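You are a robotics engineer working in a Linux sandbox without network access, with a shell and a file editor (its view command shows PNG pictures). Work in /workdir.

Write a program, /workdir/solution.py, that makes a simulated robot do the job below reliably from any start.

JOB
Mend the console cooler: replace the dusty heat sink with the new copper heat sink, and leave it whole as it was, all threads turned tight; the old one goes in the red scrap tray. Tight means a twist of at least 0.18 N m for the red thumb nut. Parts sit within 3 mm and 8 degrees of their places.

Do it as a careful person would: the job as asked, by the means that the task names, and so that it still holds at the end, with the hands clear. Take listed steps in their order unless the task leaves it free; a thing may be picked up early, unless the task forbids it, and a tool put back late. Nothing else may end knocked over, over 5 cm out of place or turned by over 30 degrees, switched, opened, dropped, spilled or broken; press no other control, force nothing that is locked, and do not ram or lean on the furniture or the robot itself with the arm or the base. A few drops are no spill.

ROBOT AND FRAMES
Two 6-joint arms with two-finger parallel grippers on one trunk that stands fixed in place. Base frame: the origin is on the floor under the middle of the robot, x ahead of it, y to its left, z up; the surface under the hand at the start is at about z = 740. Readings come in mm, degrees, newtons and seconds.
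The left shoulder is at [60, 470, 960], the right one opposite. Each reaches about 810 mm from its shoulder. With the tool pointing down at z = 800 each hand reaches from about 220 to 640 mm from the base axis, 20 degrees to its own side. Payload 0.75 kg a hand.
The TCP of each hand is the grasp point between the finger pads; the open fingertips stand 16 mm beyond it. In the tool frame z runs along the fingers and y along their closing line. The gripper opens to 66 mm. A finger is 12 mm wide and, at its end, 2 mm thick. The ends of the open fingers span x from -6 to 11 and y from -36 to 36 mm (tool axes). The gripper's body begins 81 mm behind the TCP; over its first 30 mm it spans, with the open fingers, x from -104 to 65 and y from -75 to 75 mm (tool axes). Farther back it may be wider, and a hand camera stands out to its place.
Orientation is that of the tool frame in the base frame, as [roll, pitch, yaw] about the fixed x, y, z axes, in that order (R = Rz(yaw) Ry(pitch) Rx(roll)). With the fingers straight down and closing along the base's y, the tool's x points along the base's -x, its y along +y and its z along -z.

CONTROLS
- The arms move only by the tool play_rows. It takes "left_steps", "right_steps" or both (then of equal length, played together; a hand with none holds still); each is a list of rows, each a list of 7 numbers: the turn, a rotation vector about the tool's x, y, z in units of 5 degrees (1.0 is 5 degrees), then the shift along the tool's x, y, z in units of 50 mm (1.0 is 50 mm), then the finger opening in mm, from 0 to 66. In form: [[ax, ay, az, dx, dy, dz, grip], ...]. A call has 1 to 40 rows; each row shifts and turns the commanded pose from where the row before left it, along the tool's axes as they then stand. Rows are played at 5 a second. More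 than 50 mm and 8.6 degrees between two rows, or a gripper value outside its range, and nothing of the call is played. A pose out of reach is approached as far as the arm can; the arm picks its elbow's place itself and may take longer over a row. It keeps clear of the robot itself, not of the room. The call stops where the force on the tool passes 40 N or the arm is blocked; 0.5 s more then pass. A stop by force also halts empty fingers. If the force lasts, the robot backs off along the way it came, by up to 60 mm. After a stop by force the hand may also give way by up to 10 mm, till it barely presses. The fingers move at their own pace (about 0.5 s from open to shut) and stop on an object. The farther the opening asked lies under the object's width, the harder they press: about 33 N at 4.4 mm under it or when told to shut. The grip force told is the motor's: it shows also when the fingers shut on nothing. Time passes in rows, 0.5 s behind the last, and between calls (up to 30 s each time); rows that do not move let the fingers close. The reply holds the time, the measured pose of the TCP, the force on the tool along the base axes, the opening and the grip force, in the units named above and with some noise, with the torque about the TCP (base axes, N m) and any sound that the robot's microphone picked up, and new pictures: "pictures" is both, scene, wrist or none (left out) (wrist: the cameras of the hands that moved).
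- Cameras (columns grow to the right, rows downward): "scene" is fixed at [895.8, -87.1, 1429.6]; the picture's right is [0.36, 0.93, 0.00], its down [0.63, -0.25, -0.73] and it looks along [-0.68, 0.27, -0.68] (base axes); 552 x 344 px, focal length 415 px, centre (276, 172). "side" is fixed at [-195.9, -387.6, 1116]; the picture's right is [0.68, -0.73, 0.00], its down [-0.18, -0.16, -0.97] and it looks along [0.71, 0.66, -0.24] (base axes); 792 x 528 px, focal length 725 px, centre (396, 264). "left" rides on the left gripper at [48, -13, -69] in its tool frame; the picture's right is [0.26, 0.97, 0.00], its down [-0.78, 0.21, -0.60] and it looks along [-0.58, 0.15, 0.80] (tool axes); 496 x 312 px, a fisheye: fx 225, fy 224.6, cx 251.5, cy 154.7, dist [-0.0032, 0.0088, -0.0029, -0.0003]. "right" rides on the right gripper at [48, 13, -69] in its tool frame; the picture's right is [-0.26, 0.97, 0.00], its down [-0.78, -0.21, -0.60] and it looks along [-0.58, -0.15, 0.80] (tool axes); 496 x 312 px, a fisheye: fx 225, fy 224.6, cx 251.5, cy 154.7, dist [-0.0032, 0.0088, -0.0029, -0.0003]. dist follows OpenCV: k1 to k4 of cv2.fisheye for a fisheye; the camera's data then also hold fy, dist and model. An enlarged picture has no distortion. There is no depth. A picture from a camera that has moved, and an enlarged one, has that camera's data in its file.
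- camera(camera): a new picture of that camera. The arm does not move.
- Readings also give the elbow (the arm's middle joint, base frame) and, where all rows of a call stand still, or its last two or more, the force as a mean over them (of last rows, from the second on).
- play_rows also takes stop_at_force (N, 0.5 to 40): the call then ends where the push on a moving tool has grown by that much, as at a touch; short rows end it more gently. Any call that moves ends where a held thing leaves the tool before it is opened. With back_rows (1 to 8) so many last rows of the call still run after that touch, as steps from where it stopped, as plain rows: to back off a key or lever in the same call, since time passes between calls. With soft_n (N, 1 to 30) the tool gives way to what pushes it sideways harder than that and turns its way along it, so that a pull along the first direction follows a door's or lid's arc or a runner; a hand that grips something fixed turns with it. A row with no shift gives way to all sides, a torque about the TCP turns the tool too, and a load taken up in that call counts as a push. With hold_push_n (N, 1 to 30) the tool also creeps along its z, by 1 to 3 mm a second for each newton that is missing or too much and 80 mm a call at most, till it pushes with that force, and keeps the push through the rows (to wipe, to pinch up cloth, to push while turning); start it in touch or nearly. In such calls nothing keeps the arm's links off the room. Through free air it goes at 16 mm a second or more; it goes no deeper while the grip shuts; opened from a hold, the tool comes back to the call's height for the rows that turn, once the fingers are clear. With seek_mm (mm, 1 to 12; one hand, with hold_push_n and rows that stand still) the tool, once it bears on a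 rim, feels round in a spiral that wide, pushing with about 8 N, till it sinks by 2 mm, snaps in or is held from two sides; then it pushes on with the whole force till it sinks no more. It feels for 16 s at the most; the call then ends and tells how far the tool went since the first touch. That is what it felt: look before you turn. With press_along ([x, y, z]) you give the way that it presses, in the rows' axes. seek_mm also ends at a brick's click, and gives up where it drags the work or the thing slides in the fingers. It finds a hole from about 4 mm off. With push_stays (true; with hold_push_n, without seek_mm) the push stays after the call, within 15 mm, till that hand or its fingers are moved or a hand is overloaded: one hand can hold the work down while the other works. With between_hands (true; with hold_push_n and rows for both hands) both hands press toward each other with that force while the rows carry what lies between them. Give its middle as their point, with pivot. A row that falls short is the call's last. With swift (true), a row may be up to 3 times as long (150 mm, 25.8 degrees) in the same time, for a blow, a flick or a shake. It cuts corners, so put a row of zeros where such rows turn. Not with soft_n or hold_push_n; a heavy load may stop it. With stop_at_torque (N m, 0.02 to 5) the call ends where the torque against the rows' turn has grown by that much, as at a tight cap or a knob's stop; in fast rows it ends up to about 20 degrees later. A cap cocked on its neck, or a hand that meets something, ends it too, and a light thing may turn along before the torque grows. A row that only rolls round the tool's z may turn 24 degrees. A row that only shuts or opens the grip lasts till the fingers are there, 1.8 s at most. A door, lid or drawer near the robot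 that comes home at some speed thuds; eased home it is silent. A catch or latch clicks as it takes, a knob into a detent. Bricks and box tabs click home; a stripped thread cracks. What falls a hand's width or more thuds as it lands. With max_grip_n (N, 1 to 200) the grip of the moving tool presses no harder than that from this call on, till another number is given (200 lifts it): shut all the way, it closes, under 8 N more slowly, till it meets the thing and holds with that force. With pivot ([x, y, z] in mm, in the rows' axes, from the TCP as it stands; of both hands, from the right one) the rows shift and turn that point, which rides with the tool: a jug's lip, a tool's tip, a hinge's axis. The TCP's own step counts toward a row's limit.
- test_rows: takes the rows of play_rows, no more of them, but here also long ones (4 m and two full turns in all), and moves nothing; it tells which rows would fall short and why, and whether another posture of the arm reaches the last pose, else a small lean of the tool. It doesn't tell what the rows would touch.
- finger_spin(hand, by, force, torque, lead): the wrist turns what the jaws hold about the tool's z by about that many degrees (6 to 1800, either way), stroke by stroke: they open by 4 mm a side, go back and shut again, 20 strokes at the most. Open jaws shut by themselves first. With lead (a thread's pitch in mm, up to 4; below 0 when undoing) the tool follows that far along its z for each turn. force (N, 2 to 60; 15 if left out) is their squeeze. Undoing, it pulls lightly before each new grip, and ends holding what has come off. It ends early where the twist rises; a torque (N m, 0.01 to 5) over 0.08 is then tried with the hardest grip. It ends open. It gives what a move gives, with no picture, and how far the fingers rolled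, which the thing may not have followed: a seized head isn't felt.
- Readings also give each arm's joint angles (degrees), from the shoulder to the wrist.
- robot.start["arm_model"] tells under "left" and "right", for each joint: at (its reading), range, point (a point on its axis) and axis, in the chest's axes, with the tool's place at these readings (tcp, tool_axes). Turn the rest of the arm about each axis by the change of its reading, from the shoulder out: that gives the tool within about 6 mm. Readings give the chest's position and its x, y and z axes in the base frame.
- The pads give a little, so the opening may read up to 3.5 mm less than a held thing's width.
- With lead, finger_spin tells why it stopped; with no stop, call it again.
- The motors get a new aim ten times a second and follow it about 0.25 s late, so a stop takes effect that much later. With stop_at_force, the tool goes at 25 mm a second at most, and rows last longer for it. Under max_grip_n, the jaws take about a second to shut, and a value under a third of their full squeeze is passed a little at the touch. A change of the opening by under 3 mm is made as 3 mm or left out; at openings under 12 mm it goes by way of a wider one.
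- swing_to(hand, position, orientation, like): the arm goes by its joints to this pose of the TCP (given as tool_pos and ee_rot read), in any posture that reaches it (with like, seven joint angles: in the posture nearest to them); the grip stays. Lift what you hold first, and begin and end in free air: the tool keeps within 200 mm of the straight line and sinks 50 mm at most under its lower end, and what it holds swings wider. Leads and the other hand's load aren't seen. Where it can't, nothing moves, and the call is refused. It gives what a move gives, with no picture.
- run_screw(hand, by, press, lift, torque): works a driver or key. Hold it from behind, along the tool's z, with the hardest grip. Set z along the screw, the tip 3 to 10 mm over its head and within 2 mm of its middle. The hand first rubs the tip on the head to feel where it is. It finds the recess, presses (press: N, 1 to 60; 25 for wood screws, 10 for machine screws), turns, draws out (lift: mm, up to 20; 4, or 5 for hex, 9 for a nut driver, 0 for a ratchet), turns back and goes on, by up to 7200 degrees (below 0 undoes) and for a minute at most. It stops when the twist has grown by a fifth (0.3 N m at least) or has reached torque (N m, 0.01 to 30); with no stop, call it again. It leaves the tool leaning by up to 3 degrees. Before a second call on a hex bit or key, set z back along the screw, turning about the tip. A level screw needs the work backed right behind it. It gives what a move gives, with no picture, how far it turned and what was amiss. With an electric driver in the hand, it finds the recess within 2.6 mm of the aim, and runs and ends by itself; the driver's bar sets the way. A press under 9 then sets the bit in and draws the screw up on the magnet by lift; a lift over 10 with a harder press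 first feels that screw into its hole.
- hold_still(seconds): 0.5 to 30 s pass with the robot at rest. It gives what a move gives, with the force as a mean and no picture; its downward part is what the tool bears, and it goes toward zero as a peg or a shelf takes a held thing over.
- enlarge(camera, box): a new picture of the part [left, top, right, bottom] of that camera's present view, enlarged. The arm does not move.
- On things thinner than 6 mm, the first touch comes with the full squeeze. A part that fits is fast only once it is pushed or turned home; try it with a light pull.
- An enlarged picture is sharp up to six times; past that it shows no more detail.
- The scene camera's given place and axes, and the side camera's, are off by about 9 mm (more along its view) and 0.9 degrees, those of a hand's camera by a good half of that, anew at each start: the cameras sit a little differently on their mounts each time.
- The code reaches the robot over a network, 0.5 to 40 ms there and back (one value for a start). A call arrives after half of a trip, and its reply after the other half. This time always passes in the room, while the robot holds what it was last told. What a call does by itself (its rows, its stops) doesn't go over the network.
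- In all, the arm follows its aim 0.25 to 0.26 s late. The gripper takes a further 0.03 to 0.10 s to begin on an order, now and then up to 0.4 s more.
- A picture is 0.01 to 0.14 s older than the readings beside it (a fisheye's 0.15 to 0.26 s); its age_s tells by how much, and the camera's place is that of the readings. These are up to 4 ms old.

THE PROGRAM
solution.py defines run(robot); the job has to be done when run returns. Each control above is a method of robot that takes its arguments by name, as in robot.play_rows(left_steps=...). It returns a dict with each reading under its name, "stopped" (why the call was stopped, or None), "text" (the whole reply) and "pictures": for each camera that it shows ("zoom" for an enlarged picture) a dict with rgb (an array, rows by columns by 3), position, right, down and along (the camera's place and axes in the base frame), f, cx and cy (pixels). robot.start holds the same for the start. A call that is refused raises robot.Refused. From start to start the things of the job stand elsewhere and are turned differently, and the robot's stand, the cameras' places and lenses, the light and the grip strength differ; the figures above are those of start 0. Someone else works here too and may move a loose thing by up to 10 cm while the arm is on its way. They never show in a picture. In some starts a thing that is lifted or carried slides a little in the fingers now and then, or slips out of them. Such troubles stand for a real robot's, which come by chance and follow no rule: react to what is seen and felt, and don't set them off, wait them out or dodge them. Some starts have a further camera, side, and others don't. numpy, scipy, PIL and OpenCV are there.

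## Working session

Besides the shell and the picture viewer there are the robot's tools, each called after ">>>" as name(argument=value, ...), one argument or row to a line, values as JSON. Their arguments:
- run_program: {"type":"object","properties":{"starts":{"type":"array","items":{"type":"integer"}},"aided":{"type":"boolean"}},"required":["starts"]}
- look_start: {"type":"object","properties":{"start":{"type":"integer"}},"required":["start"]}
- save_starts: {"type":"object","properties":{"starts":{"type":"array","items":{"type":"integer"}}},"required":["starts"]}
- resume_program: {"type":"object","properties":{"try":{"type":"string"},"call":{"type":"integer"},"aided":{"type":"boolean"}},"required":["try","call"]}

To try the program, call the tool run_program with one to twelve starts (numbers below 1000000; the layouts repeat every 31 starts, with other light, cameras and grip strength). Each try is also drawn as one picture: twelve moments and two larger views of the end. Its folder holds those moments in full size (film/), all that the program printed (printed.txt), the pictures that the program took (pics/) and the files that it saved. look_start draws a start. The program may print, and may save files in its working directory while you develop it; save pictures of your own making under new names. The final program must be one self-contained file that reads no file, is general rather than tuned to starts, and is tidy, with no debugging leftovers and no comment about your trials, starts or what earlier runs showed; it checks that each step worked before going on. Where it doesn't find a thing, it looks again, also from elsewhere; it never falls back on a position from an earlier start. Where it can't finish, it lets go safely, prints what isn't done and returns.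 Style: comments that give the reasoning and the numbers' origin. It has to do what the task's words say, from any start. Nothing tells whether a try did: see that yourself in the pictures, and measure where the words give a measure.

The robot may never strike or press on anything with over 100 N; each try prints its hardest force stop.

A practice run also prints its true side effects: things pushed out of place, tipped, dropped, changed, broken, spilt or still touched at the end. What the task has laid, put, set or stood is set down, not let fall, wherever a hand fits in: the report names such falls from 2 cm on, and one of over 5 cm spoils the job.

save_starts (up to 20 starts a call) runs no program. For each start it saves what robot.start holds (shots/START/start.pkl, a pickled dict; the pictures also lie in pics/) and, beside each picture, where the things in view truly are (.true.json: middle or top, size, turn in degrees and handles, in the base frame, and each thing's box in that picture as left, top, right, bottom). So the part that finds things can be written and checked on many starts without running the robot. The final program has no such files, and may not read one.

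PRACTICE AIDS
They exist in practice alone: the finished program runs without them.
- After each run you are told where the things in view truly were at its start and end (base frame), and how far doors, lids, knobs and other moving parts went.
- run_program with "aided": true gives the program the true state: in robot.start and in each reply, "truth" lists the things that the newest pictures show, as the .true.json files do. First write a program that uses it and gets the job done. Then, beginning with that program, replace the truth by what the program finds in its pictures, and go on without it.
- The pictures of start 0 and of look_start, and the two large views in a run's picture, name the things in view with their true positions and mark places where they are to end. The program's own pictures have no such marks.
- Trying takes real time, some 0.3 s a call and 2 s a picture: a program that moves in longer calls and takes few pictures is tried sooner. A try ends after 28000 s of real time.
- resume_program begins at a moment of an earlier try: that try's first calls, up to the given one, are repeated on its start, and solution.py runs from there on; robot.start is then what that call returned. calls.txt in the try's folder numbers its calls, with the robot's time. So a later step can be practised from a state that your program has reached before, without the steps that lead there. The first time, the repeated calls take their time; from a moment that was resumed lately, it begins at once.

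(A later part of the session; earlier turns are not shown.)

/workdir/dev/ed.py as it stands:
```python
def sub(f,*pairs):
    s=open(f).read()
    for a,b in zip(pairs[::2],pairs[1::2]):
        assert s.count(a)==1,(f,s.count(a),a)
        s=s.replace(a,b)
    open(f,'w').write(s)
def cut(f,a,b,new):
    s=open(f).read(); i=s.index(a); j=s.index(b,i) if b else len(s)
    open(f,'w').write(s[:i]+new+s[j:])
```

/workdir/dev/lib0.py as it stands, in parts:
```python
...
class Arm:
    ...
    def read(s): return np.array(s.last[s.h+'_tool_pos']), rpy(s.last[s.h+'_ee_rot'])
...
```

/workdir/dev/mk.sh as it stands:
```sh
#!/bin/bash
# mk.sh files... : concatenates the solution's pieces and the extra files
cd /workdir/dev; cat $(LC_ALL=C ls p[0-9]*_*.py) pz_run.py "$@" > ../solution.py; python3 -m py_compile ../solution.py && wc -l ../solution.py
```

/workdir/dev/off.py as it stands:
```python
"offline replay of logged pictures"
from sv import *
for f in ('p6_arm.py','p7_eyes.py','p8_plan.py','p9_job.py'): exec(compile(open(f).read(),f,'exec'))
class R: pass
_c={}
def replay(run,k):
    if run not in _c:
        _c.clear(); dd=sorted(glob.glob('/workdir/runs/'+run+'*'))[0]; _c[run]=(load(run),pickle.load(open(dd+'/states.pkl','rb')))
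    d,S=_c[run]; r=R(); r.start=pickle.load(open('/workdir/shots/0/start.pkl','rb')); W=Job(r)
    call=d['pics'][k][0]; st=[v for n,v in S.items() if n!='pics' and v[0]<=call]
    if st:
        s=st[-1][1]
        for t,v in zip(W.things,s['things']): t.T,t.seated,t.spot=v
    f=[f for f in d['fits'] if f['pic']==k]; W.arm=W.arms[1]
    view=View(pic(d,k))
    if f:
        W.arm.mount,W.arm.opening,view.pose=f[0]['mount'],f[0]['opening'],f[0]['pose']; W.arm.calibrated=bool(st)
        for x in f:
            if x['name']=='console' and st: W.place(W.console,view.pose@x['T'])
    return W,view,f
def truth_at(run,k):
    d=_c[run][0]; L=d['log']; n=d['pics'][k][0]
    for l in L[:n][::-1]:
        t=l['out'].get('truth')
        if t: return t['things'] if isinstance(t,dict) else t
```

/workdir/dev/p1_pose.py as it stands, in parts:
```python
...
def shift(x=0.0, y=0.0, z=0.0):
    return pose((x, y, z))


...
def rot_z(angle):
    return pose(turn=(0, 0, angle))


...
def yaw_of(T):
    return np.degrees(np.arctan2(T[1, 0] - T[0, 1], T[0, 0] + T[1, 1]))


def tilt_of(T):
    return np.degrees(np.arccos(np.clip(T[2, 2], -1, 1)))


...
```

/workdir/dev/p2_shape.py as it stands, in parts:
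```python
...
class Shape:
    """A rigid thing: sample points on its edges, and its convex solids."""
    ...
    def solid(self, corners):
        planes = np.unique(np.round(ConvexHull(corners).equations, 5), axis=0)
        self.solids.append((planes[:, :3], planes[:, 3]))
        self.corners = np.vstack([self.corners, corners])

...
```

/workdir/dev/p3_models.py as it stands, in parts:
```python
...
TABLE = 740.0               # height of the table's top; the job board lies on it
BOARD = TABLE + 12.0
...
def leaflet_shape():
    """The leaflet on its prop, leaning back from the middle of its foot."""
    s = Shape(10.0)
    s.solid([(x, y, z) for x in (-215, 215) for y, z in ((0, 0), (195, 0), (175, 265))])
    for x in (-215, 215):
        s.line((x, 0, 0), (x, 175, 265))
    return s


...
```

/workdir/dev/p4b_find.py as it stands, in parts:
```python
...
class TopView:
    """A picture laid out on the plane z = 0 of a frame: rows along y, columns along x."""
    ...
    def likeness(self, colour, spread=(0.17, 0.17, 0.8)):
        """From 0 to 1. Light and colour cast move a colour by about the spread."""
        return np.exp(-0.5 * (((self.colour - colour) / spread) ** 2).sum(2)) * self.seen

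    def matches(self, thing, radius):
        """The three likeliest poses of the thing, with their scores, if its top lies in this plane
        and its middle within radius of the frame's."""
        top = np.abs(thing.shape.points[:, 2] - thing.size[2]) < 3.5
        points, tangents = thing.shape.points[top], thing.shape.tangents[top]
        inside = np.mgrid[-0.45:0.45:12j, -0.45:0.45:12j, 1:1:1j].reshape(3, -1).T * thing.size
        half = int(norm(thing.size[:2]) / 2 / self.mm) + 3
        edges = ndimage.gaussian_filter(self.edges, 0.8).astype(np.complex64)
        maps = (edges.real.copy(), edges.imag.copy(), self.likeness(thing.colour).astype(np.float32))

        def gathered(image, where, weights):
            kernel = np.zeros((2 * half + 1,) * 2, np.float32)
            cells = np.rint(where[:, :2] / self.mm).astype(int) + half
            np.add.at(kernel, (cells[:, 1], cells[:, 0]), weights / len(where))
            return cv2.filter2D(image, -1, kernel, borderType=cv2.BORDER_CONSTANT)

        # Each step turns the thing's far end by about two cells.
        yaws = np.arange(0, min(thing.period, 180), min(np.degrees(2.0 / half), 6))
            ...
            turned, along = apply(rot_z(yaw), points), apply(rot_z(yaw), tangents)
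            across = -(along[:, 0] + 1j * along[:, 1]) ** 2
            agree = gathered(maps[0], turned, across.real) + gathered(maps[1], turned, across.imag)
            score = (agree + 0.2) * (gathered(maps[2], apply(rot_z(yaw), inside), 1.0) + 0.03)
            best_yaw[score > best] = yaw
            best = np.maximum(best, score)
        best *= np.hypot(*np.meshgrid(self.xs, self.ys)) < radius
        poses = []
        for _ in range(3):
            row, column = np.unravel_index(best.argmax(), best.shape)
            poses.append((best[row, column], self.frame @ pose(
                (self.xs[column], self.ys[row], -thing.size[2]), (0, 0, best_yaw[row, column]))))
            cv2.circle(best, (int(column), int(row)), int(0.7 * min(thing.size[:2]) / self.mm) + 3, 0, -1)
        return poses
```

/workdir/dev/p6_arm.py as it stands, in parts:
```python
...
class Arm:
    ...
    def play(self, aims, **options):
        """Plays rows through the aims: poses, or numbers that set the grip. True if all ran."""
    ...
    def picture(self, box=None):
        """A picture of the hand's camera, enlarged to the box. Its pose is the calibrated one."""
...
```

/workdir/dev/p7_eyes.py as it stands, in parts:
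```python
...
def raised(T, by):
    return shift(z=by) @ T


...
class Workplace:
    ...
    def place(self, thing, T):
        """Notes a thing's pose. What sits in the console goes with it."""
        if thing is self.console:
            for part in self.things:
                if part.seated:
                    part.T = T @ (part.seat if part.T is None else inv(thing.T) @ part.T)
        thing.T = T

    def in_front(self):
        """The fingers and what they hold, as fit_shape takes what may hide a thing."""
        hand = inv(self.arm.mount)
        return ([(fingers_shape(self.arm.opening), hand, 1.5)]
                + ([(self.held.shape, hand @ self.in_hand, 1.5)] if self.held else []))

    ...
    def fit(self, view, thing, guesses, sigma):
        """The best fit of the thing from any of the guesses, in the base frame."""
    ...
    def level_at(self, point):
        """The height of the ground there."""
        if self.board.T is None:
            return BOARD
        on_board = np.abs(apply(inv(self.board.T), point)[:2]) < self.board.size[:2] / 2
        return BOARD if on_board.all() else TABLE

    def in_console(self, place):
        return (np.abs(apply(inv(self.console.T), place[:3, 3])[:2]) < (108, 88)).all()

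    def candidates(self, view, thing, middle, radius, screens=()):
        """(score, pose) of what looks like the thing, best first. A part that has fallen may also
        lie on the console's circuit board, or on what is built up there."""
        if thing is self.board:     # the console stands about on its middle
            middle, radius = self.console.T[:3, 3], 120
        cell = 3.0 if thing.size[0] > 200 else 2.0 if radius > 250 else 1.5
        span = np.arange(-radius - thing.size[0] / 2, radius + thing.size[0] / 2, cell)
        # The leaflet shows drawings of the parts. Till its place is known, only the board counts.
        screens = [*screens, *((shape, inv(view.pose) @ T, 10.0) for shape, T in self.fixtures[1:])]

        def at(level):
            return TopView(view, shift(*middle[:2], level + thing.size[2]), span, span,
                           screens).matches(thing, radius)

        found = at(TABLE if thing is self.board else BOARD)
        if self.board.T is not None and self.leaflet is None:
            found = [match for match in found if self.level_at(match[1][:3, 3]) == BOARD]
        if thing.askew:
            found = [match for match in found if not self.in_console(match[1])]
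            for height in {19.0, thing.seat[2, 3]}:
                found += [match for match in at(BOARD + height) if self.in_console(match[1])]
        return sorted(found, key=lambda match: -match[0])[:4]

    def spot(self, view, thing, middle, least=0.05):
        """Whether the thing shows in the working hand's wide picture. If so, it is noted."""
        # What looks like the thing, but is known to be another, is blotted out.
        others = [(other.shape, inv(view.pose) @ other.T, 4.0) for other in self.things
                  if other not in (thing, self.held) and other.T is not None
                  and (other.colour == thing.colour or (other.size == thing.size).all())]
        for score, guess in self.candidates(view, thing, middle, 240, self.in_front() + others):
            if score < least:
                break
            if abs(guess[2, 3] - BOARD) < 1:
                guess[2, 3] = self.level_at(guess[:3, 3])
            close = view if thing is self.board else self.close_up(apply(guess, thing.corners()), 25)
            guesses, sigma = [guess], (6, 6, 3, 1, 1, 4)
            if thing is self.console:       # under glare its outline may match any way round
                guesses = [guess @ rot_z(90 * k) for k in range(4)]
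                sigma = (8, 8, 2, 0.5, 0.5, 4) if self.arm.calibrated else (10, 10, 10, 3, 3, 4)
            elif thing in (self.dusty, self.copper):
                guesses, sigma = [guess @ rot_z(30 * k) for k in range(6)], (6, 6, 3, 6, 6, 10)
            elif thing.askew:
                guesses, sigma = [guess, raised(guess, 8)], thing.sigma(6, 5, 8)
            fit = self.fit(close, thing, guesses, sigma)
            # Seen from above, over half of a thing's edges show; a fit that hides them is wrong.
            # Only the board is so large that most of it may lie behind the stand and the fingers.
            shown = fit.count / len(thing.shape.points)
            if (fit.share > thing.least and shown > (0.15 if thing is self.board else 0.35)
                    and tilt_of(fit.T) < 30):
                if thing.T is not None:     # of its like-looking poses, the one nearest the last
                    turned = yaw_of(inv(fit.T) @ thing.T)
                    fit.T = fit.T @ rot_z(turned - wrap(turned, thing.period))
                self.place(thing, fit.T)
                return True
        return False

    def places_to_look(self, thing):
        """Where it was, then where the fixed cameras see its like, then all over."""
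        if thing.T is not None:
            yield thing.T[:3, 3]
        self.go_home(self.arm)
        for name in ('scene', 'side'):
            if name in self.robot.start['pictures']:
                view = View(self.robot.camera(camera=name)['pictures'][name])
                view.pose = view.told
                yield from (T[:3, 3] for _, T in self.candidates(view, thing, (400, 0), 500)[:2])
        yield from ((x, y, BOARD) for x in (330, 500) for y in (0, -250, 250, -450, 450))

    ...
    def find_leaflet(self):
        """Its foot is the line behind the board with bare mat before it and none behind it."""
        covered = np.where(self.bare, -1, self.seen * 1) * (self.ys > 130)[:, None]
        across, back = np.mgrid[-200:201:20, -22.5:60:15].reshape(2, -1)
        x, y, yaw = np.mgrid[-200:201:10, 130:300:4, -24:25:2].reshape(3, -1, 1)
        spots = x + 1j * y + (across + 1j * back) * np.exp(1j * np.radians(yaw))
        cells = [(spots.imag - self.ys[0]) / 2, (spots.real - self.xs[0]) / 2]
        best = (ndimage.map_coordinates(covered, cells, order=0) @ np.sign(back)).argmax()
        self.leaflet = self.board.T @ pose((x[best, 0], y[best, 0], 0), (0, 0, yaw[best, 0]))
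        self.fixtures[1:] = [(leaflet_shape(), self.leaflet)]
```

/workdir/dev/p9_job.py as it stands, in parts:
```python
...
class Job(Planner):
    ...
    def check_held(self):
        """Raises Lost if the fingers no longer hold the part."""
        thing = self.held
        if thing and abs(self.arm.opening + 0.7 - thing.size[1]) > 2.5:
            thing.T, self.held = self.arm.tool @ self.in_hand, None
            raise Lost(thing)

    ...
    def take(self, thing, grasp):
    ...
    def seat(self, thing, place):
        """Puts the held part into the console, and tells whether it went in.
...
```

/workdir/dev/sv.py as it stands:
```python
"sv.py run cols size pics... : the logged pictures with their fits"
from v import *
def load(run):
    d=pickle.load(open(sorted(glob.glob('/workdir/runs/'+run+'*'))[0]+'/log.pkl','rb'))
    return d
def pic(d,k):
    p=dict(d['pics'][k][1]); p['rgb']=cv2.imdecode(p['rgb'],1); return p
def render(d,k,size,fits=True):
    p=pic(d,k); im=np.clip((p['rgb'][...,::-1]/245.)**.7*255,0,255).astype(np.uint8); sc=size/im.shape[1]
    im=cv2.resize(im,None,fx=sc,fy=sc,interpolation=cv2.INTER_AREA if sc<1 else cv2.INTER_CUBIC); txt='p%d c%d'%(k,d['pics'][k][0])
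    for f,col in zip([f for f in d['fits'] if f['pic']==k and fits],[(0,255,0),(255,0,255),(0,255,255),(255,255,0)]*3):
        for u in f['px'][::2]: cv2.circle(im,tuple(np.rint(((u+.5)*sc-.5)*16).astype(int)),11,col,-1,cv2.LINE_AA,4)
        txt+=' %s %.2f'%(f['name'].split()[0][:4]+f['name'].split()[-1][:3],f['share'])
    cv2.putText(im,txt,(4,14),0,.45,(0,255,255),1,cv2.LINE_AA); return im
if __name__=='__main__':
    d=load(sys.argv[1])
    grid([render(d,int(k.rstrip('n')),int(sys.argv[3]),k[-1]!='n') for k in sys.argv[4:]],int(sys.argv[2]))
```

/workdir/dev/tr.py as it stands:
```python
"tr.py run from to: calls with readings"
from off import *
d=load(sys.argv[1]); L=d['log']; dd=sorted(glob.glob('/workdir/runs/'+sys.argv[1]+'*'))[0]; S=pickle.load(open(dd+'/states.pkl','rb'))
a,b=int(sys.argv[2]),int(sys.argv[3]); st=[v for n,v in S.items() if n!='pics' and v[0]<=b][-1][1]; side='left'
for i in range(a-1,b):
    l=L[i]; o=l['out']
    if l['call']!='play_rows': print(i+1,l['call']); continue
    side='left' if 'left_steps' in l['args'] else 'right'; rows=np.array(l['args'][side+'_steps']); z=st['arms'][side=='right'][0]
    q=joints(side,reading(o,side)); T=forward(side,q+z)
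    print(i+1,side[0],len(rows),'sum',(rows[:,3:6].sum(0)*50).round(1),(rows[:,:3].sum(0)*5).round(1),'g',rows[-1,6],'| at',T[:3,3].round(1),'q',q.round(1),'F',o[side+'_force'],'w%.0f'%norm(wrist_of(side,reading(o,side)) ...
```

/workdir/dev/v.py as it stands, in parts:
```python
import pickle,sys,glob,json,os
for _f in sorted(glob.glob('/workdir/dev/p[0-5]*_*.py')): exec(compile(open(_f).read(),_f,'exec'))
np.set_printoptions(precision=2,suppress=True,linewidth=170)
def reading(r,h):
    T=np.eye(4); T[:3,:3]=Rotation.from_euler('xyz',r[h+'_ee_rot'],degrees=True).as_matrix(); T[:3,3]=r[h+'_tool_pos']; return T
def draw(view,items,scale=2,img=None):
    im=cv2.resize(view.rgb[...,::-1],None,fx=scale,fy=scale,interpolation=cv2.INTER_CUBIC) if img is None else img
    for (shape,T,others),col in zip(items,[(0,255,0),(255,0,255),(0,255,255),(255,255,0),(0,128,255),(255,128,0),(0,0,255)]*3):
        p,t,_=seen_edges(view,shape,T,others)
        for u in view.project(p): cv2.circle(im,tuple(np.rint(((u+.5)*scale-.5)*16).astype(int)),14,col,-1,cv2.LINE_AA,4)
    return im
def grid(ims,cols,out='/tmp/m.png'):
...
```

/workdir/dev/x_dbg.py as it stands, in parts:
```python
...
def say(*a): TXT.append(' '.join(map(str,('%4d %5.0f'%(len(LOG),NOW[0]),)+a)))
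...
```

```bash
cd /workdir/runs; for s in 20 10074; do echo == $s; grep "twist \|STEP screw\|STEP tight" 042_start$s/log.txt | cut -c1-200; done; cd ../dev; cat cons.py; grep -n "def truth_at" -A8 off.py
```

```text
== 20
 641   848 STEP screw on the first thumb nut
 758  1004   twist first thumb nut -163:0.00 -160:0.03 -157:0.05 -153:0.05 -141:0.03 -129:0.07 -117:0.05 -105:0.04 -92:0.02 -81:0.06 -68:0.02 -57:0.05 -45:0.08 -33:0.06 -21:0.08 -8:0.04 3:0.03 15:0.05
 758  1004 STEP screw on the second thumb nut
 882  1162   twist second thumb nut -163:0.05 -160:0.06 -157:0.07 -153:0.09 -141:0.09 -129:0.10 -117:0.08 -105:0.08 -93:0.07 -81:0.09 -69:0.10 -57:0.09 -45:0.06 -33:0.06 -21:0.06 -9:0.07 3:0.08 15:0.0
 882  1162 STEP tighten the thumb nuts
 905  1189   twist second thumb nut -163:0.02 -160:0.03 -157:0.01 -152:0.05 -140:0.05 -128:0.06 -116:0.05 -104:0.05
 929  1222   twist first thumb nut -164:0.07 -161:0.05 -158:0.03 -153:0.10 -141:0.06 -129:0.06 -117:0.02 -105:0.02
 954  1257   twist second thumb nut -163:-0.03 -160:0.04 -157:0.03 -153:0.10 -148:0.10 -143:0.08 -131:0.09 -119:0.08 -107:0.09
 978  1290   twist first thumb nut -163:0.02 -160:-0.02 -157:0.02 -152:0.08 -140:0.09 -128:0.05 -117:0.08 -105:0.13
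1004  1324   twist second thumb nut -163:0.03 -160:0.04 -157:0.04 -153:0.08 -141:0.08 -129:0.07 -117:0.09 -105:0.05
1031  1361   twist first thumb nut -163:-0.00 -160:0.02 -157:0.00 -153:0.12 -148:0.15 -144:0.17 -139:0.19 -134:0.27 -129:0.23 -125:0.34
1056  1396   twist second thumb nut -163:0.03 -160:0.04 -157:0.05 -153:0.06 -141:0.10 -129:0.08 -117:0.10 -105:0.13
1079  1427   twist first thumb nut -163:0.03 -160:0.02 -157:0.05 -155:0.35
1106  1464   twist second thumb nut -163:0.04 -160:0.05 -158:0.07 -154:0.10 -142:0.16 -137:0.13 -125:0.12 -113:0.16 -108:0.13 -96:0.16
1129  1494   twist first thumb nut -163:-0.00 -160:0.03 -158:0.03 -155:0.36
1161  1536   twist second thumb nut -164:0.06 -160:0.04 -157:0.03 -154:0.20 -149:0.23 -144:0.23 -139:0.24 -134:0.22 -130:0.25 -125:0.30 -119:0.29 -115:0.27 -109:0.14
1185  1568   twist first thumb nut -163:-0.00 -160:0.04 -157:0.02 -155:0.37
1211  1603   twist second thumb nut -163:0.04 -160:0.03 -157:0.05 -154:0.15 -149:0.24 -144:0.27 -139:0.31 -134:0.29 -130:0.32
1232  1633   twist first thumb nut -163:0.05 -160:0.01 -157:0.03 -155:0.40
== 10074
 613   802 STEP screw on the first thumb nut
 734   956   twist first thumb nut -163:0.04 -161:0.05 -158:0.02 -153:0.06 -141:0.06 -129:0.06 -117:0.05 -105:0.07 -93:0.08 -81:0.06 -69:0.10 -57:0.05 -45:0.07 -33:0.06 -21:0.05 -9:0.07 3:0.05 15:0.07
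 734   956 STEP screw on the second thumb nut
 845  1101   twist second thumb nut -163:0.07 -160:0.06 -157:0.07 -153:0.02 -141:0.10 -129:0.01 -117:0.13 -105:0.08 -93:0.08 -81:0.07 -69:0.07 -57:0.05 -45:0.09 -33:0.09 -21:0.10 -9:0.10 3:0.05 15:0.0
 845  1101 STEP tighten the thumb nuts
 867  1127   twist second thumb nut -163:0.02 -160:0.04 -158:0.03 -153:0.07 -141:0.05 -129:0.10 -117:0.07 -105:0.11
 889  1149   twist first thumb nut -164:0.02 -161:0.04 -158:0.01 -153:0.04 -141:0.04 -129:0.06 -117:0.04 -105:0.04
 911  1171   twist second thumb nut -163:0.04 -160:0.07 -157:0.07 -153:0.08 -141:0.10 -129:0.09 -117:0.10 -105:0.06
 933  1194   twist first thumb nut -163:0.02 -160:0.02 -157:0.01 -152:0.07 -140:0.05 -128:0.03 -116:0.04 -105:0.06
 956  1216   twist second thumb nut -163:0.04 -160:0.05 -157:0.05 -153:0.08 -141:0.07 -129:0.09 -117:0.10 -105:0.13
 978  1238   twist first thumb nut -163:0.04 -160:0.03 -157:0.03 -153:0.05 -141:0.05 -129:0.06 -117:0.07 -105:0.07
1004  1267   twist second thumb nut -163:0.04 -160:0.04 -157:0.04 -153:0.14 -148:0.18 -144:0.20 -139:0.20 -134:0.20 -128:0.09 -117:0.17 -111:0.21 -107:0.23
1028  1291   twist first thumb nut -163:0.01 -160:0.03 -157:0.01 -153:0.06 -141:0.10 -136:0.10 -131:0.09 -119:0.11 -114:0.08 -103:0.15
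1049  1313   twist second thumb nut -163:0.04 -160:0.02 -158:0.05 -154:0.22 -149:0.16 -144:0.17 -140:0.33
1077  1341   twist first thumb nut -164:0.03 -160:0.03 -157:0.02 -153:0.13 -148:0.15 -143:0.14 -138:0.15 -133:0.16 -128:0.13 -123:0.16 -118:0.18 -113:0.16 -109:0.18 -103:0.18
1098  1362   twist second thumb nut -163:0.05 -160:0.05 -157:0.04 -154:0.18 -148:0.14 -143:0.07 -134:0.47
1126  1389   twist first thumb nut -163:0.04 -160:0.02 -157:0.02 -153:0.18 -149:0.22 -144:0.24 -139:0.23 -134:0.25 -129:0.24 -124:0.28 -119:0.27 -114:0.32
1148  1411   twist second thumb nut -163:0.04 -160:0.02 -157:0.04 -154:0.24 -149:0.19 -144:0.14 -139:0.25 -135:0.40
"cons.py run: when the console truly moved"
import sys,pickle,glob,numpy as np
for run in sys.argv[1:]:
    d=sorted(glob.glob('/workdir/runs/'+run+'*'))[0]; L=pickle.load(open(d+'/log.pkl','rb'))['log']
    steps=[(int(l.split()[0]),l.split('STEP')[1].strip()) for l in open(d+'/log.txt') if 'STEP' in l and l.split()[0].isdigit()]
    last={}; print(run)
    for i,l in enumerate(L):
        t=l['out'].get('truth')
        if not t: continue
        t=t['things'] if isinstance(t,dict) else t
        for x in t:
            if any(w in x['name'] for w in('console','tray','board')) and 'centre' in x:
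                v=np.array([*x['centre'],x['yaw']]); o=last.setdefault(x['name'],v)
                if np.abs(v-o).max()>3: print('  ',i+1,[s for n,s in steps if n<=i][-1],x['name'],(v-o).round(1)); last[x['name']]=v
21:def truth_at(run,k):
22-    d=_c[run][0]; L=d['log']; n=d['pics'][k][0]
23-    for l in L[:n][::-1]:
24-        t=l['out'].get('truth')
25-        if t: return t['things'] if isinstance(t,dict) else t
```

```bash
cd /workdir/dev; python3 cons.py 042_start7047 | cut -c1-150; grep -n "cand\|plan second" ../runs/042_start5020/log.txt | tail -22 | cut -c1-150; python3 sv.py 042_start5020 3 440 81 82 83 112 114 $(grep "cand" ../runs/042_start5020/log.txt | tail -1 | sed 's/.*cand p\([0-9]*\).*/\1/')
```

```text
042_start7047
   293 take off the fan console cooler leaflet [ 13. -14.   0.   4.]
290: 713   966   cand p84 second thumb nut [('0.14', 394, 303), ('0.09', 397, 263), ('0.08', 400, 326)]
294: 723   974   cand p88 second thumb nut [('0.08', 462, 265), ('0.06', 450, 229), ('0.06', 407, 231)]
298: 730   978   cand p92 second thumb nut [('0.32', 420, 76), ('0.32', 356, 242), ('0.31', 460, 246), ('0.31', 394, 236)]
299: 734   982   cand p93 second thumb nut [('0.08', 449, 265), ('0.07', 471, 267), ('0.06', 452, 229)]
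303: 744   989   cand p97 second thumb nut [('0.13', 395, 302), ('0.08', 398, 259), ('0.08', 400, 325)]
307: 754   997   cand p101 second thumb nut [('0.05', 390, 229), ('0.03', 412, 225)]
309: 760  1003   cand p103 second thumb nut [('0.03', 306, -185), ('0.01', 292, -73)]
310: 764  1009   cand p104 second thumb nut [('0.12', 396, 304), ('0.08', 399, 259), ('0.07', 400, 326)]
314: 774  1020   cand p108 second thumb nut [('0.02', 381, -684), ('0.01', 285, -286), ('0.01', 232, -517)]
315: 778  1028   cand p109 second thumb nut [('0.13', 399, 306), ('0.08', 390, 285), ('0.07', 400, 262)]
319: 784  1032   plan second thumb nut left lean 33 [368. -24. 839.] -157 True
320: 786  1039   plan second thumb nut left lean 33 [368. -24. 839.] -157 True
324: 796  1055   cand p114 second thumb nut [('0.04', 446, 310), ('0.04', 451, 250), ('0.03', 469, 309)]
325: 799  1058   cand p115 second thumb nut [('0.36', 380, 240), ('0.31', 402, 106), ('0.26', 372, 70), ('0.26', 442, 238)]
326: 803  1062   cand p116 second thumb nut [('0.05', 446, 311), ('0.03', 400, 308), ('0.03', 451, 251)]
327: 807  1067   cand p117 second thumb nut [('0.06', 446, 309), ('0.05', 419, 309), ('0.05', 434, 331)]
331: 814  1071   cand p121 second thumb nut [('0.35', 392, 246), ('0.33', 418, 76), ('0.33', 356, 242), ('0.32', 460, 248)]
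332: 818  1075   cand p122 second thumb nut [('0.04', 446, 311), ('0.03', 400, 308), ('0.03', 451, 251)]
333: 822  1080   cand p123 second thumb nut [('0.05', 447, 309), ('0.04', 450, 250), ('0.03', 468, 268)]
335: 828  1085   cand p125 second thumb nut [('0.33', 309, -181)]
337: 830  1086   plan second thumb nut right lean 0 [368. -24. 839.] -67 True
338: 832  1091   plan second thumb nut right lean 0 [368. -24. 839.] -67 True
```

View /tmp/m.png

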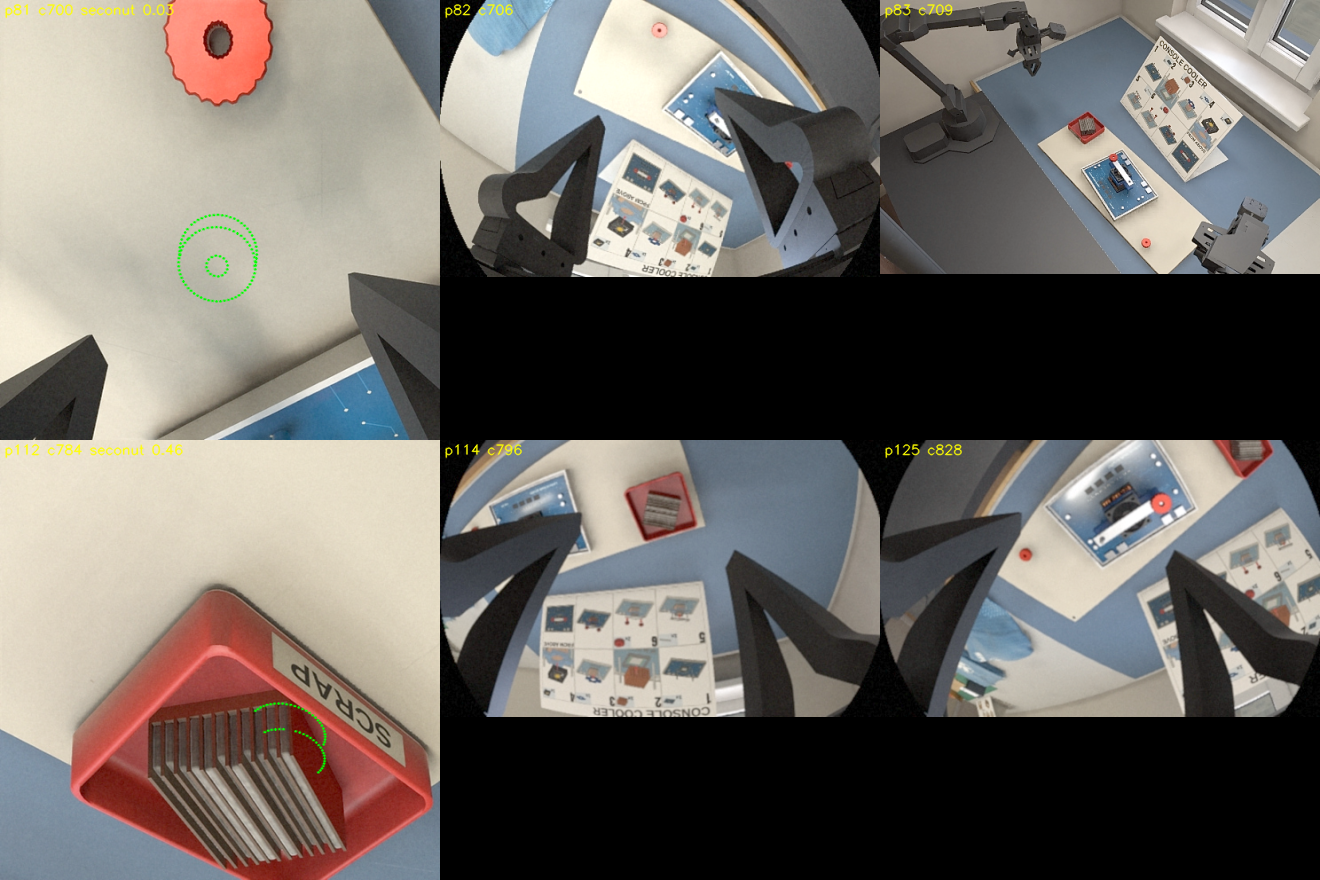

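```bash
cd /workdir/dev; grep -A16 "STEP take off the fan" ../runs/042_start7047/log.txt | cut -c1-170; python3 tr.py 042_start7047 288 296 | cut -c1-200; python3 - <<'E'
import pickle,numpy as np
from off import *
S=pickle.load(open('../runs/042_start7047/states.pkl','rb')); s=S['take off the fan'][1]
print('leaflet',s['leaflet'][:3,3],yaw_of(s['leaflet']))
L=pickle.load(open('../runs/042_start7047/log.pkl','rb'))['log']
for i in (280,292,293,294):
    t=L[i]['out'].get('truth'); t=t['things'] if isinstance(t,dict) else t
    print(i+1,[x for x in t if 'leaflet' in x['name']])
E
cat bm.py | head -30
```

```text
 275   407 STEP take off the fan
 275   407   plan fan right lean 0 [ 343. -544.  740.] -49 True
 280   413   fit p38 console 0.87 646 moved [-0.2 -0.3  0.1 -0.1 -0.   0. ]
 284   417   lower None 2:2.7(0.0,-0.4)3 0:0.2(-0.1,-0.3)3
 286   420   grip 49.0 18.7 [1.5, 1.4, 0.0] [ 383.8 -132.4  836.7]
 287   421   lift miss [-0.2 -1.2 -0.7] [1.6, 1.5, -5.6] 49.0
 288   422   lift miss [-0.5 -1.1 -1.5] [0.1, -0.8, -5.7] 49.0
 289   423   lift miss [-0.5 -1.1 -1.3] [-0.6, 0.3, -6.5] 49.0
 290   424   lift miss [-0.2 -1.1 -0.9] [0.6, 1.1, -4.9] 49.0
 291   426   lift miss [-0.8 -1.  -1.6] [0.8, 0.3, -6.5] 49.0
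 295   433   held p39 fan 0.87 331 moved [-1.3  0.  -1.4 -0.1  0.2 -0.1]
 301   440   lower None 37:37.5(0.2,-0.4)3 29:30.2(0.4,-0.1)3 21:20.7(0.4,-0.8)2 13:13.3(0.8,-0.9)4 5:4.6(1.1,-0.4)3
 305   444   lower -2.8 2:1.5(1.1,-0.2)3 -1:-1.5(0.7,-0.1)4 -4:-2.8(0.8,-0.2)12 -7:-2.7(0.8,0.0)1
 307   446 STEP take off the air collar
 307   446   plan air collar right lean 0 [ 280. -472.  740.] -49 True
 312   456   fit p40 console 0.86 609 moved [-0.4 -0.  -0.2  0.   0.  -0. ]
 316   460   lower None 2:0.3(-1.3,-0.8)1 0:-0.0(-0.9,-0.4)2
288 r 3 sum [ 0.   0.5 -4. ] [-0.1  0.  -0.1] g 0.0 | at [ 383.4 -133.4  842.3] q [45.4 30.6 87.8  2.9 61.   4.2] F [0.1, -0.8, -5.7] w475 49.0 
289 r 3 sum [-0.   0.3 -4. ] [-0.  0. -0.] g 0.0 | at [ 383.3 -133.5  846.4] q [45.4 30.2 87.6  2.9 61.5  4.2] F [-0.6, 0.3, -6.5] w476 49.0 
290 r 4 sum [ -0.    0.6 -11. ] [-0.   0.  -0.1] g 0.0 | at [ 383.6 -133.5  857.9] q [45.3 29.1 87.1  3.  63.   4.1] F [0.6, 1.1, -4.9] w478 49.0 
291 r 4 sum [  0.    1.8 -15. ] [-0.1  0.  -0.2] g 0.0 | at [ 383.  -133.4  872.2] q [45.4 27.9 86.1  3.  65.2  3.9] F [0.8, 0.3, -6.5] w481 49.0 
292 swing_to
293 r 27 sum [428.3  94.6  37.6] [  0.6   1.6 -85.2] g 0.0 | at [ 340.3 -542.5  824. ] q [ -15.5    6.   133.1    3.5   39.3 -143.6] F [2.0, 0.1, 3.5] w294 49.0 
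294 hold_still
295 enlarge
296 r 2 sum [ 1.1  0.  14.6] [-0.2  0.2 -0.2] g 0.0 | at [ 341.6 -544.1  808.3] q [ -15.5    8.9  133.3    3.    36.2 -143.3] F [1.7, -0.8, 4.1] w293 49.0 
leaflet [ 499.82 -258.07  740.  ] -141.16330550937576
281 [{'name': 'console cooler leaflet', 'centre': [553.0, -348.0, 873.0], 'size': [420.0, 193.0, 265.0], 'yaw': -141.0, 'tilt': 0, 'foot_top_z': [740.0, 1005.0]}]
293 [{'name': 'console cooler leaflet', 'centre': [566.0, -362.0, 873.0], 'size': [420.0, 193.0, 265.0], 'yaw': -137.0, 'tilt': 0, 'foot_top_z': [740.0, 1005.0]}]
294 [{'name': 'console cooler leaflet', 'centre': [566.0, -362.0, 873.0], 'size': [420.0, 193.0, 265.0], 'yaw': -137.0, 'tilt': 0, 'foot_top_z': [740.0, 1005.0]}]
295 [{'name': 'console cooler leaflet', 'centre': [566.0, -362.0, 873.0], 'size': [420.0, 193.0, 265.0], 'yaw': -137.0, 'tilt': 0, 'foot_top_z': [740.0, 1005.0]}]
"bm.py runs: bare maps with the leaflet as noted (green) and true (red), spots (blue)"
from off import *
ims=[]
for run in sys.argv[1:]:
    dd=sorted(glob.glob('/workdir/runs/'+run+'*'))[0]; S=pickle.load(open(dd+'/states.pkl','rb')); s=S['take off the first thumb nut'][1]
    im=cv2.cvtColor((s['bare']*200).astype(np.uint8),cv2.COLOR_GRAY2BGR); B=inv(s['things'][0][0])
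    def poly(T,pts,col):
        p=apply(B@T,pts)[:,:2]; cv2.polylines(im,[np.int32((p-(-450,-120))/2)],True,col,1)
    poly(s['leaflet'],[(-215,0,0),(215,0,0),(215,195,0),(-215,195,0)],(0,255,0))
    L=pickle.load(open(dd+'/log.pkl','rb'))['log']
    for l in L[:60]:
        t=l['out'].get('truth') or []; t=t['things'] if isinstance(t,dict) else t
        x=[x for x in t if 'leaflet' in x['name']]
        if x: poly(pose(x[0]['centre'],(0,0,x[0]['yaw']))@shift(0,-96),[(-215,0,0),(215,0,0),(215,195,0),(-215,195,0)],(0,0,255)); break
    for t,v in zip(make_things(),s['things']):
        c=[(*c,0) for c in rect(0,0,*t.size[:2])]
        if v[2] is not None: poly(v[2],c,(255,100,0))
        if not v[1]: poly(v[0],c,(0,200,255))
    im=im[::-1].copy(); cv2.putText(im,run,(4,14),0,.45,(0,255,255),1,cv2.LINE_AA); ims.append(im)
grid(ims,3)
```

```bash
cd /workdir/dev; python3 bm.py 042_start7047 042_start2001 042_start10074 040_start3 040_start7 042_start5020; cat g22.py
```

```text
"offline: plans for all layouts, with the bare map drawn from the truth"
from v import *
from truth import *
import time
for f in ('p6_arm.py','p7_eyes.py','p8_plan.py'): exec(compile(open(f).read(),f,'exec'))
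class R: pass
def world(s):
    T=truth(s); r=R(); r.start=start(s); W=Planner(r)
    def P(n,z): t=T[n][0]; return pose((*t['centre'][:2],z),(0,0,t['yaw']))
    W.board.T=P('beige job board',740); W.place(W.console,P('clamp bar',752)); W.tray.T=P('red scrap tray',752); W.copper.T=P('copper heat sink',752)
    cu=T['copper heat sink'][0]
    if cu['tilt']>3: W.copper.T=shift(*cu['centre'])@rot_z(yaw_of(W.board.T))@rot_x(-cu['tilt'])@rot_z(cu['yaw']-yaw_of(W.board.T))@shift(z=-16)
    W.leaflet=(P('console cooler leaflet',740) if 'console cooler leaflet' in T else W.board.T@shift(0,290))@shift(0,-96); W.fixtures.append((leaflet_shape(),W.leaflet))
    x,y=np.meshgrid(W.xs,W.ys); p=apply(W.board.T,np.stack([x,y,0*x],-1)); l=apply(inv(W.leaflet),p)
    edge=np.abs(np.maximum(np.abs(x)-310,np.abs(y)-120))<6
    W.bare=~edge&(p[...,0]>200)&~((l[...,1]>-5)&(np.abs(l[...,0])<225))&(x<400)
    for t,m in ((W.console,12),(W.tray,12),(W.copper,14)): W.bare&=~(np.abs(apply(inv(t.T),p)[...,:2])<t.size[:2]/2+m).all(-1)
    W.arm=min(W.arms,key=lambda a:norm(SHOULDER[a.side]-W.console.T[:3,3])); W.arm.calibrated=True
    for a in W.arms: a.mount[:3,3]=(46,a.mount[1,3],-60)
    return W
def show(W,t,goals):
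    out=''
    for k in range(3):
        try: arm,g,P,fin=W.plan(t,goals() if goals else None)
        except Trouble: return out+'FAIL'
        lean=180-tilt_of(g); b=apply(inv(W.board.T),P[:3,3]); 
        out+='%s%d'%(arm.side[0],round(lean))+('' if goals and fin else '(%d,%d)'%(b[0],b[1]))+('' if fin else '>')
        if W.clearance(arm,t.T@g,t)<2 or W.clearance(arm,P@g,t)<2: out+='!'
        t.T=P; t.seated=False; W.arm=arm; arm.calibrated=True
        if fin: return out
    return out+"LOOP"
if __name__=='__main__':
  for s in map(int,sys.argv[1:] or range(31)):
    W=world(s); t0=time.time(); o=[]
    for t in (W.collar,W.dusty,W.bar,W.fan,*W.nuts):
        try: t.spot=next(W.parking(W.arm,t,grasp_of(t,0,0),W.free_spots(t)))
        except StopIteration: o.append('nospot '+t.name)
    for t in (*W.nuts,W.bar,W.fan,W.collar): o.append(show(W,t,None))
    o.append('| tray '+show(W,W.dusty,W.tray_places)); W.dusty.spot=None
    o.append('| cu '+show(W,W.copper,lambda:W.seats(W.copper))+' |')
    for t in (W.collar,W.fan,W.bar,*W.nuts): o.append(show(W,t,lambda:W.seats(t)))
    print(s,' '.join(o),'%.0fs'%(time.time()-t0),flush=True)
```

View /tmp/m.png

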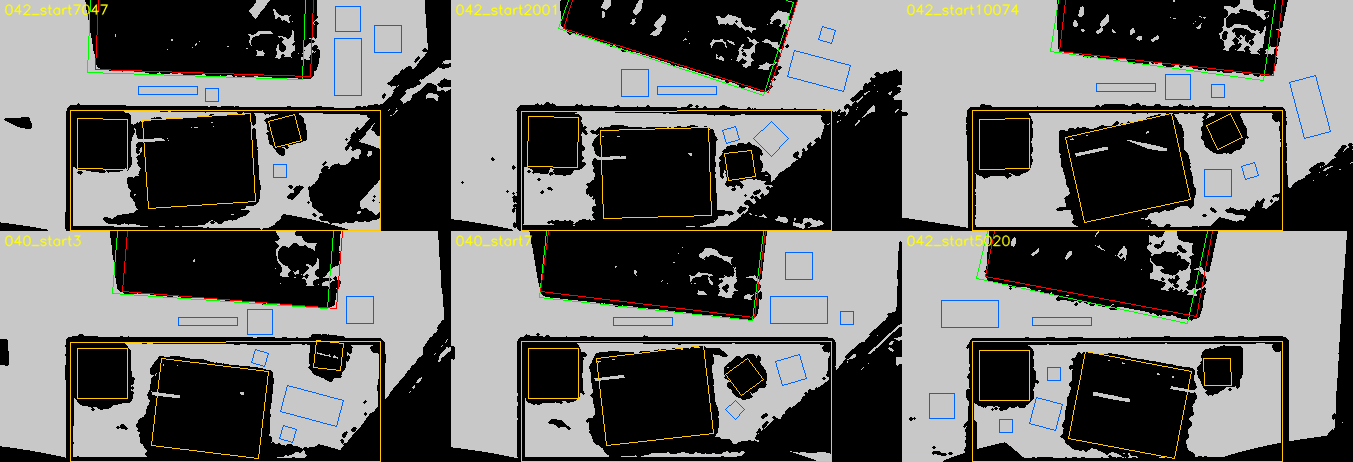

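```bash
cd /workdir/dev && python3 - <<'E'
exec(open('ed.py').read())
sub('p3_models.py','''    """The leaflet on its prop, leaning back from the middle of its foot."""
    s = Shape(10.0)
    s.solid([(x, y, z) for x in (-215, 215) for y, z in ((0, 0), (195, 0), (175, 265))])
    for x in (-215, 215):
''','''    """The leaflet on its prop, leaning back from the middle of its foot. It is 420 mm wide, and
    gets 35 mm more on each side, since its ends are found only roughly."""
    s = Shape(10.0)
    s.solid([(x, y, z) for x in (-245, 245) for y, z in ((0, 0), (195, 0), (175, 265))])
    for x in (-245, 245):
''')
sub('p7_eyes.py','np.mgrid[-200:201:20, -22.5:60:15]','np.mgrid[-220:221:20, -22.5:60:15]')
cut('p7_eyes.py','    def candidates(self','''            if score < least:''','''    def candidates(self, view, thing, middle, radius, error, screens=()):
        """(score, pose) of what looks like the thing, best first. A part that has fallen may also
        lie on the console's circuit board, or on what is built up there.

        What is known to be something else is blotted out, error mm wider: things of the same
        colour or shape, and the leaflet with its drawings. Till that is found, only the board counts.
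        """
        if thing is self.board:     # the console stands about on its middle
            middle, radius = self.console.T[:3, 3], 120
        cell = 3.0 if thing.size[0] > 200 else 2.0 if radius > 250 else 1.5
        span = np.arange(-radius - thing.size[0] / 2, radius + thing.size[0] / 2, cell)
        known = self.fixtures[1:] + [
            (other.shape, other.T) for other in self.things
            if other not in (thing, self.held) and other.T is not None
            and (other.colour == thing.colour or (other.size == thing.size).all())]
        screens = [*screens, *((shape, inv(view.pose) @ T, error) for shape, T in known)]

        def at(level):
            return TopView(view, shift(*middle[:2], level + thing.size[2]), span, span,
                           screens).matches(thing, radius)

        found = at(TABLE if thing is self.board else BOARD)
        if self.board.T is not None and self.leaflet is None:
            found = [match for match in found if self.level_at(match[1][:3, 3]) == BOARD]
        if thing.askew:
            found = [match for match in found if not self.in_console(match[1])]
            for height in {19.0, thing.seat[2, 3]}:
                found += [match for match in at(BOARD + height) if self.in_console(match[1])]
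        return sorted(found, key=lambda match: -match[0])[:4]

    def spot(self, view, thing, middle, least=0.03):
        """Whether the thing shows in the working hand's wide picture. If so, it is noted."""
        for score, guess in self.candidates(view, thing, middle, 240, 4, self.in_front()):
''')
sub('p7_eyes.py','''            # Seen from above, over half of a thing's edges show; a fit that hides them is wrong.
            # Only the board is so large that most of it may lie behind the stand and the fingers.
            shown = fit.count / len(thing.shape.points)
            if (fit.share > thing.least and shown > (0.15 if thing is self.board else 0.35)
                    and tilt_of(fit.T) < 30):''','''            # From above, over half of a thing's edges show, and all of a nut's; a fit that hides them
            # is wrong. Only of the board may most lie behind the stand and the fingers.
            shown = 0.15 if thing is self.board else 0.7 if thing in self.nuts else 0.35
            if (fit.share > thing.least and fit.count > shown * len(thing.shape.points)
                    and tilt_of(fit.T) < 30):''',
'''                yield from (T[:3, 3] for _, T in self.candidates(view, thing, (400, 0), 500)[:2])''',
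'''                yield from (T[:3, 3] for _, T in self.candidates(view, thing, (400, 0), 500, 20)[:2])''')
sub('p4b_find.py','''        maps = (edges.real.copy(), edges.imag.copy(), self.likeness(thing.colour).astype(np.float32))
''','''        pale = np.array(thing.colour) * (0.55, 0.55, 1) + (0, 0, 0.9)      # as glare shows it
        alike = np.maximum(self.likeness(thing.colour), 0.5 * self.likeness(pale))
        maps = (edges.real.copy(), edges.imag.copy(), alike.astype(np.float32))
''')
E
cat off.py; ls g*.py | head -40; (time python3 g22.py 1 3 5 6 7 8 10 17 25 30 18 0 2) 2>&1 | cut -c1-210
```

```text
"offline replay of logged pictures"
from sv import *
for f in ('p6_arm.py','p7_eyes.py','p8_plan.py','p9_job.py'): exec(compile(open(f).read(),f,'exec'))
class R: pass
_c={}
def replay(run,k):
    if run not in _c:
        _c.clear(); dd=sorted(glob.glob('/workdir/runs/'+run+'*'))[0]; _c[run]=(load(run),pickle.load(open(dd+'/states.pkl','rb')))
    d,S=_c[run]; r=R(); r.start=pickle.load(open('/workdir/shots/0/start.pkl','rb')); W=Job(r)
    call=d['pics'][k][0]; st=[v for n,v in S.items() if n!='pics' and v[0]<=call]
    if st:
        s=st[-1][1]
        for t,v in zip(W.things,s['things']): t.T,t.seated,t.spot=v
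    f=[f for f in d['fits'] if f['pic']==k]; W.arm=W.arms[1]
    view=View(pic(d,k))
    if f:
        W.arm.mount,W.arm.opening,view.pose=f[0]['mount'],f[0]['opening'],f[0]['pose']; W.arm.calibrated=bool(st)
        for x in f:
            if x['name']=='console' and st: W.place(W.console,view.pose@x['T'])
    return W,view,f
def truth_at(run,k):
    d=_c[run][0]; L=d['log']; n=d['pics'][k][0]
    for l in L[:n][::-1]:
        t=l['out'].get('truth')
        if t: return t['things'] if isinstance(t,dict) else t
g1.py
g10.py
g11.py
g12.py
g13.py
g14.py
g15.py
g16.py
g17.py
g18.py
g19.py
g2.py
g20.py
g21.py
g22.py
g23.py
g24.py
g3.py
g4.py
g5.py
g6.py
g7.py
g8.py
g9.py
gz.py
1 r0(-81,-95) r0(110,-64) r0(-33,152) r0(70,160) r0(270,184) | tray r30 | cu r0 | r0 r0 r0 r0 r0 5s
3 r0(238,-7) r0(94,96) r0(-41,160) r0(70,160) r0(150,-23) | tray r0(294,184)>r33 | cu r0 | r0 r0 r0 r0 r0 7s
5 r0(166,48) r0(85,-56) r0(69,159) r0(318,207) r0(-65,175) | tray r15 | cu r0 | r0 r0 r0 r0 r0 7s
6 r0(181,15) r0(262,200) r0(181,248) r0(-97,168) r0(14,176) | tray r30 | cu r0 | r0 r0 r0 r0 r0 6s
7 r0(118,-24) r0(53,152) r0(-42,152) r0(213,64) r0(269,176) | tray r27 | cu r0 | r0 r0 r0 r0 r0 6s
8 r0(237,32) r0(-114,96) r0(29,160) r0(141,168) r0(277,216) | tray r30 | cu r0 | r0 r0 r0 r0 r0 5s
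10 r0(110,0) r0(14,-95) r0(46,152) r0(-138,160) r0(286,216) | tray r21 | cu r0 | r0 r0 r0 r0 r0 5s
17 r0(70,143) r0(126,144) r0(142,88) r0(310,199) r0(-121,175) | tray r21 | cu r0 | r0 r0 r0 r0 r0 9s
25 r0(158,167) r0(102,-56) r0(62,160) r0(-145,167) r0(118,39) | tray r15 | cu r0 | r0 r0 r0 r0 r0 5s
30 r0(254,8) r0(254,160) r0(142,168) r0(358,88) r0(5,168) | tray r15(-146,-56)>l27 | cu r0 | r0 r0 r0 r0 r0 7s
18 l0(-346,-79) l12(-354,160) l0(-154,40) l0(-370,88) l0(-194,-63) | tray l0 | cu r30 | l0 l0 l0 l0 l12 6s
0 l0(-266,-48) l0(-346,96) l0(-98,160) l0(-362,16) l0(-274,176) | tray l0 | cu r21 | l0 l0 l0 l0 l0 5s
2 r6(350,-16) r0(302,168) r0(126,160) r0(238,176) r0(214,-64) | tray l0 | cu r0 | r0 r0 r0 r6 r0 6s

real	1m19.508s
user	1m19.323s
sys	0m0.151s
```

```bash
cd /workdir/dev && sed -i 's/^HIGH = 1040.0 .*/HIGH = 1055.0               # the TCP'"'"'s height for looking round: a held part passes the leaflet'"'"'s top/' p7_eyes.py && cat >> off.py <<'E'
def replay2(run,k):
    "any hand picture, with the state of the step's start"
    W,view,f=replay(run,k); d,S=_c[run]; n=d['pics'][k][0]; L=d['log']; side=L[n-1]['args']['camera']
    s=[v for m,v in S.items() if m!='pics' and v[0]<=n][-1][1]; nxt=[v for m,v in S.items() if m!='pics' and v[0]>n]
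    for j,(a,v) in enumerate(zip(W.arms,s['arms'])):
        if not v[5] and nxt: v=nxt[0][1]['arms'][j]
        a.zeros,a.mount,a.lag,a.aim,a.grip,a.calibrated=v
    W.leaflet=s['leaflet']; W.fixtures[1:]=[(leaflet_shape(),W.leaflet)]; W.bare=s['bare']
    if side in('left','right'):
        W.arm=W.arms[side=='right']; W.arm.take([l for l in L[:n] if side+'_ee_rot' in l['out']][-1]['out']); view.pose=W.arm.camera
    else: view.pose=view.told
    return W,view
E
python3 - <<'E'
from off import *
for k in (82,83,84,103,114,125):
    W,v=replay2('042_start5020',k); t=W.nuts[1]; t.askew=True; t.seated=False
    fixed=k==83
    c=W.candidates(v,t,(400,0) if fixed else (330,-150) if k in (82,103,125) else (400,250),500 if fixed else 240,20 if fixed else 4,() if fixed else W.in_front())
    print(k,[('%.2f'%s,int(T[0,3]),int(T[1,3])) for s,T in c])
E
```

```text
82 [('0.19', 307, -184), ('0.02', 421, -42)]
83 [('0.31', 302, -183), ('0.03', 284, -199)]
84 [('0.18', 394, 302), ('0.15', 397, 262), ('0.09', 403, 323)]
103 [('0.17', 306, -186), ('0.01', 406, -88), ('0.01', 292, -73)]
114 [('0.16', 445, 310), ('0.16', 389, 305), ('0.16', 391, 247)]
125 [('0.45', 309, -181), ('0.02', 312, -159), ('0.02', 351, 42), ('0.02', 331, 45)]
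```

```bash
cd /workdir/dev && python3 - <<'E'
exec(open('ed.py').read())
sub('p4b_find.py','The three likeliest poses','The five likeliest poses','for _ in range(3):','for _ in range(5):')
sub('p7_eyes.py','key=lambda match: -match[0])[:4]','key=lambda match: -match[0])[:6]')
E
cat > x_inj.py <<'E'

# ---- development only: troubles put in on purpose ----
DROPPED=set(); _take=Job.take; _go2=Job.go
def take_(W,t,g):
    W.inj=(t.name,W.in_console(t.T)); W.z0=None
    try: _take(W,t,g)
    finally: W.inj=None
Job.take=take_
def go2_(W,*p,**k):
    if getattr(W,'inj',None) and W.held and k.get('free') is False and k.get('step')==4 and W.inj not in DROPPED:
        DROPPED.add(W.inj); a=W.arm; _go2(W,raised(p[0],-2),**k); say('INJECT drop',W.inj)
        a.play([min(a.opening+4,66)]); a.play([0,0]); W.check_held()
    return _go2(W,*p,**k)
Job.go=go2_
MOVED=set()
def nudge(W,t,key,d,turn):
    if key not in MOVED:
        MOVED.add(key); say('INJECT move',t.name,key); W.place(t,shift(*d)@t.T@rot_z(turn))
_carry=Job.carry
def carry_(W,place,h):
    _carry(W,place,h)
Job.carry=carry_
_mo=Job.move_once
def mo_(W,t,g):
    if t is W.fan and g is None: nudge(W,W.console,'a',(-40,-30),15)
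    if t is W.dusty: nudge(W,W.tray,'b',(-50,-40),20)
    return _mo(W,t,g)
Job.move_once=mo_
_seat=Job.seat
def seat_(W,t,place):
    if t is W.bar and 'c' not in MOVED:
        rel=inv(W.console.T)@place; nudge(W,W.console,'c',(-30,-35),-12); place=W.console.T@rel
    return _seat(W,t,place)
Job.seat=seat_
E
./mk.sh x_dbg.py x_inj.py e9.py
```

```text
2046 ../solution.py
```

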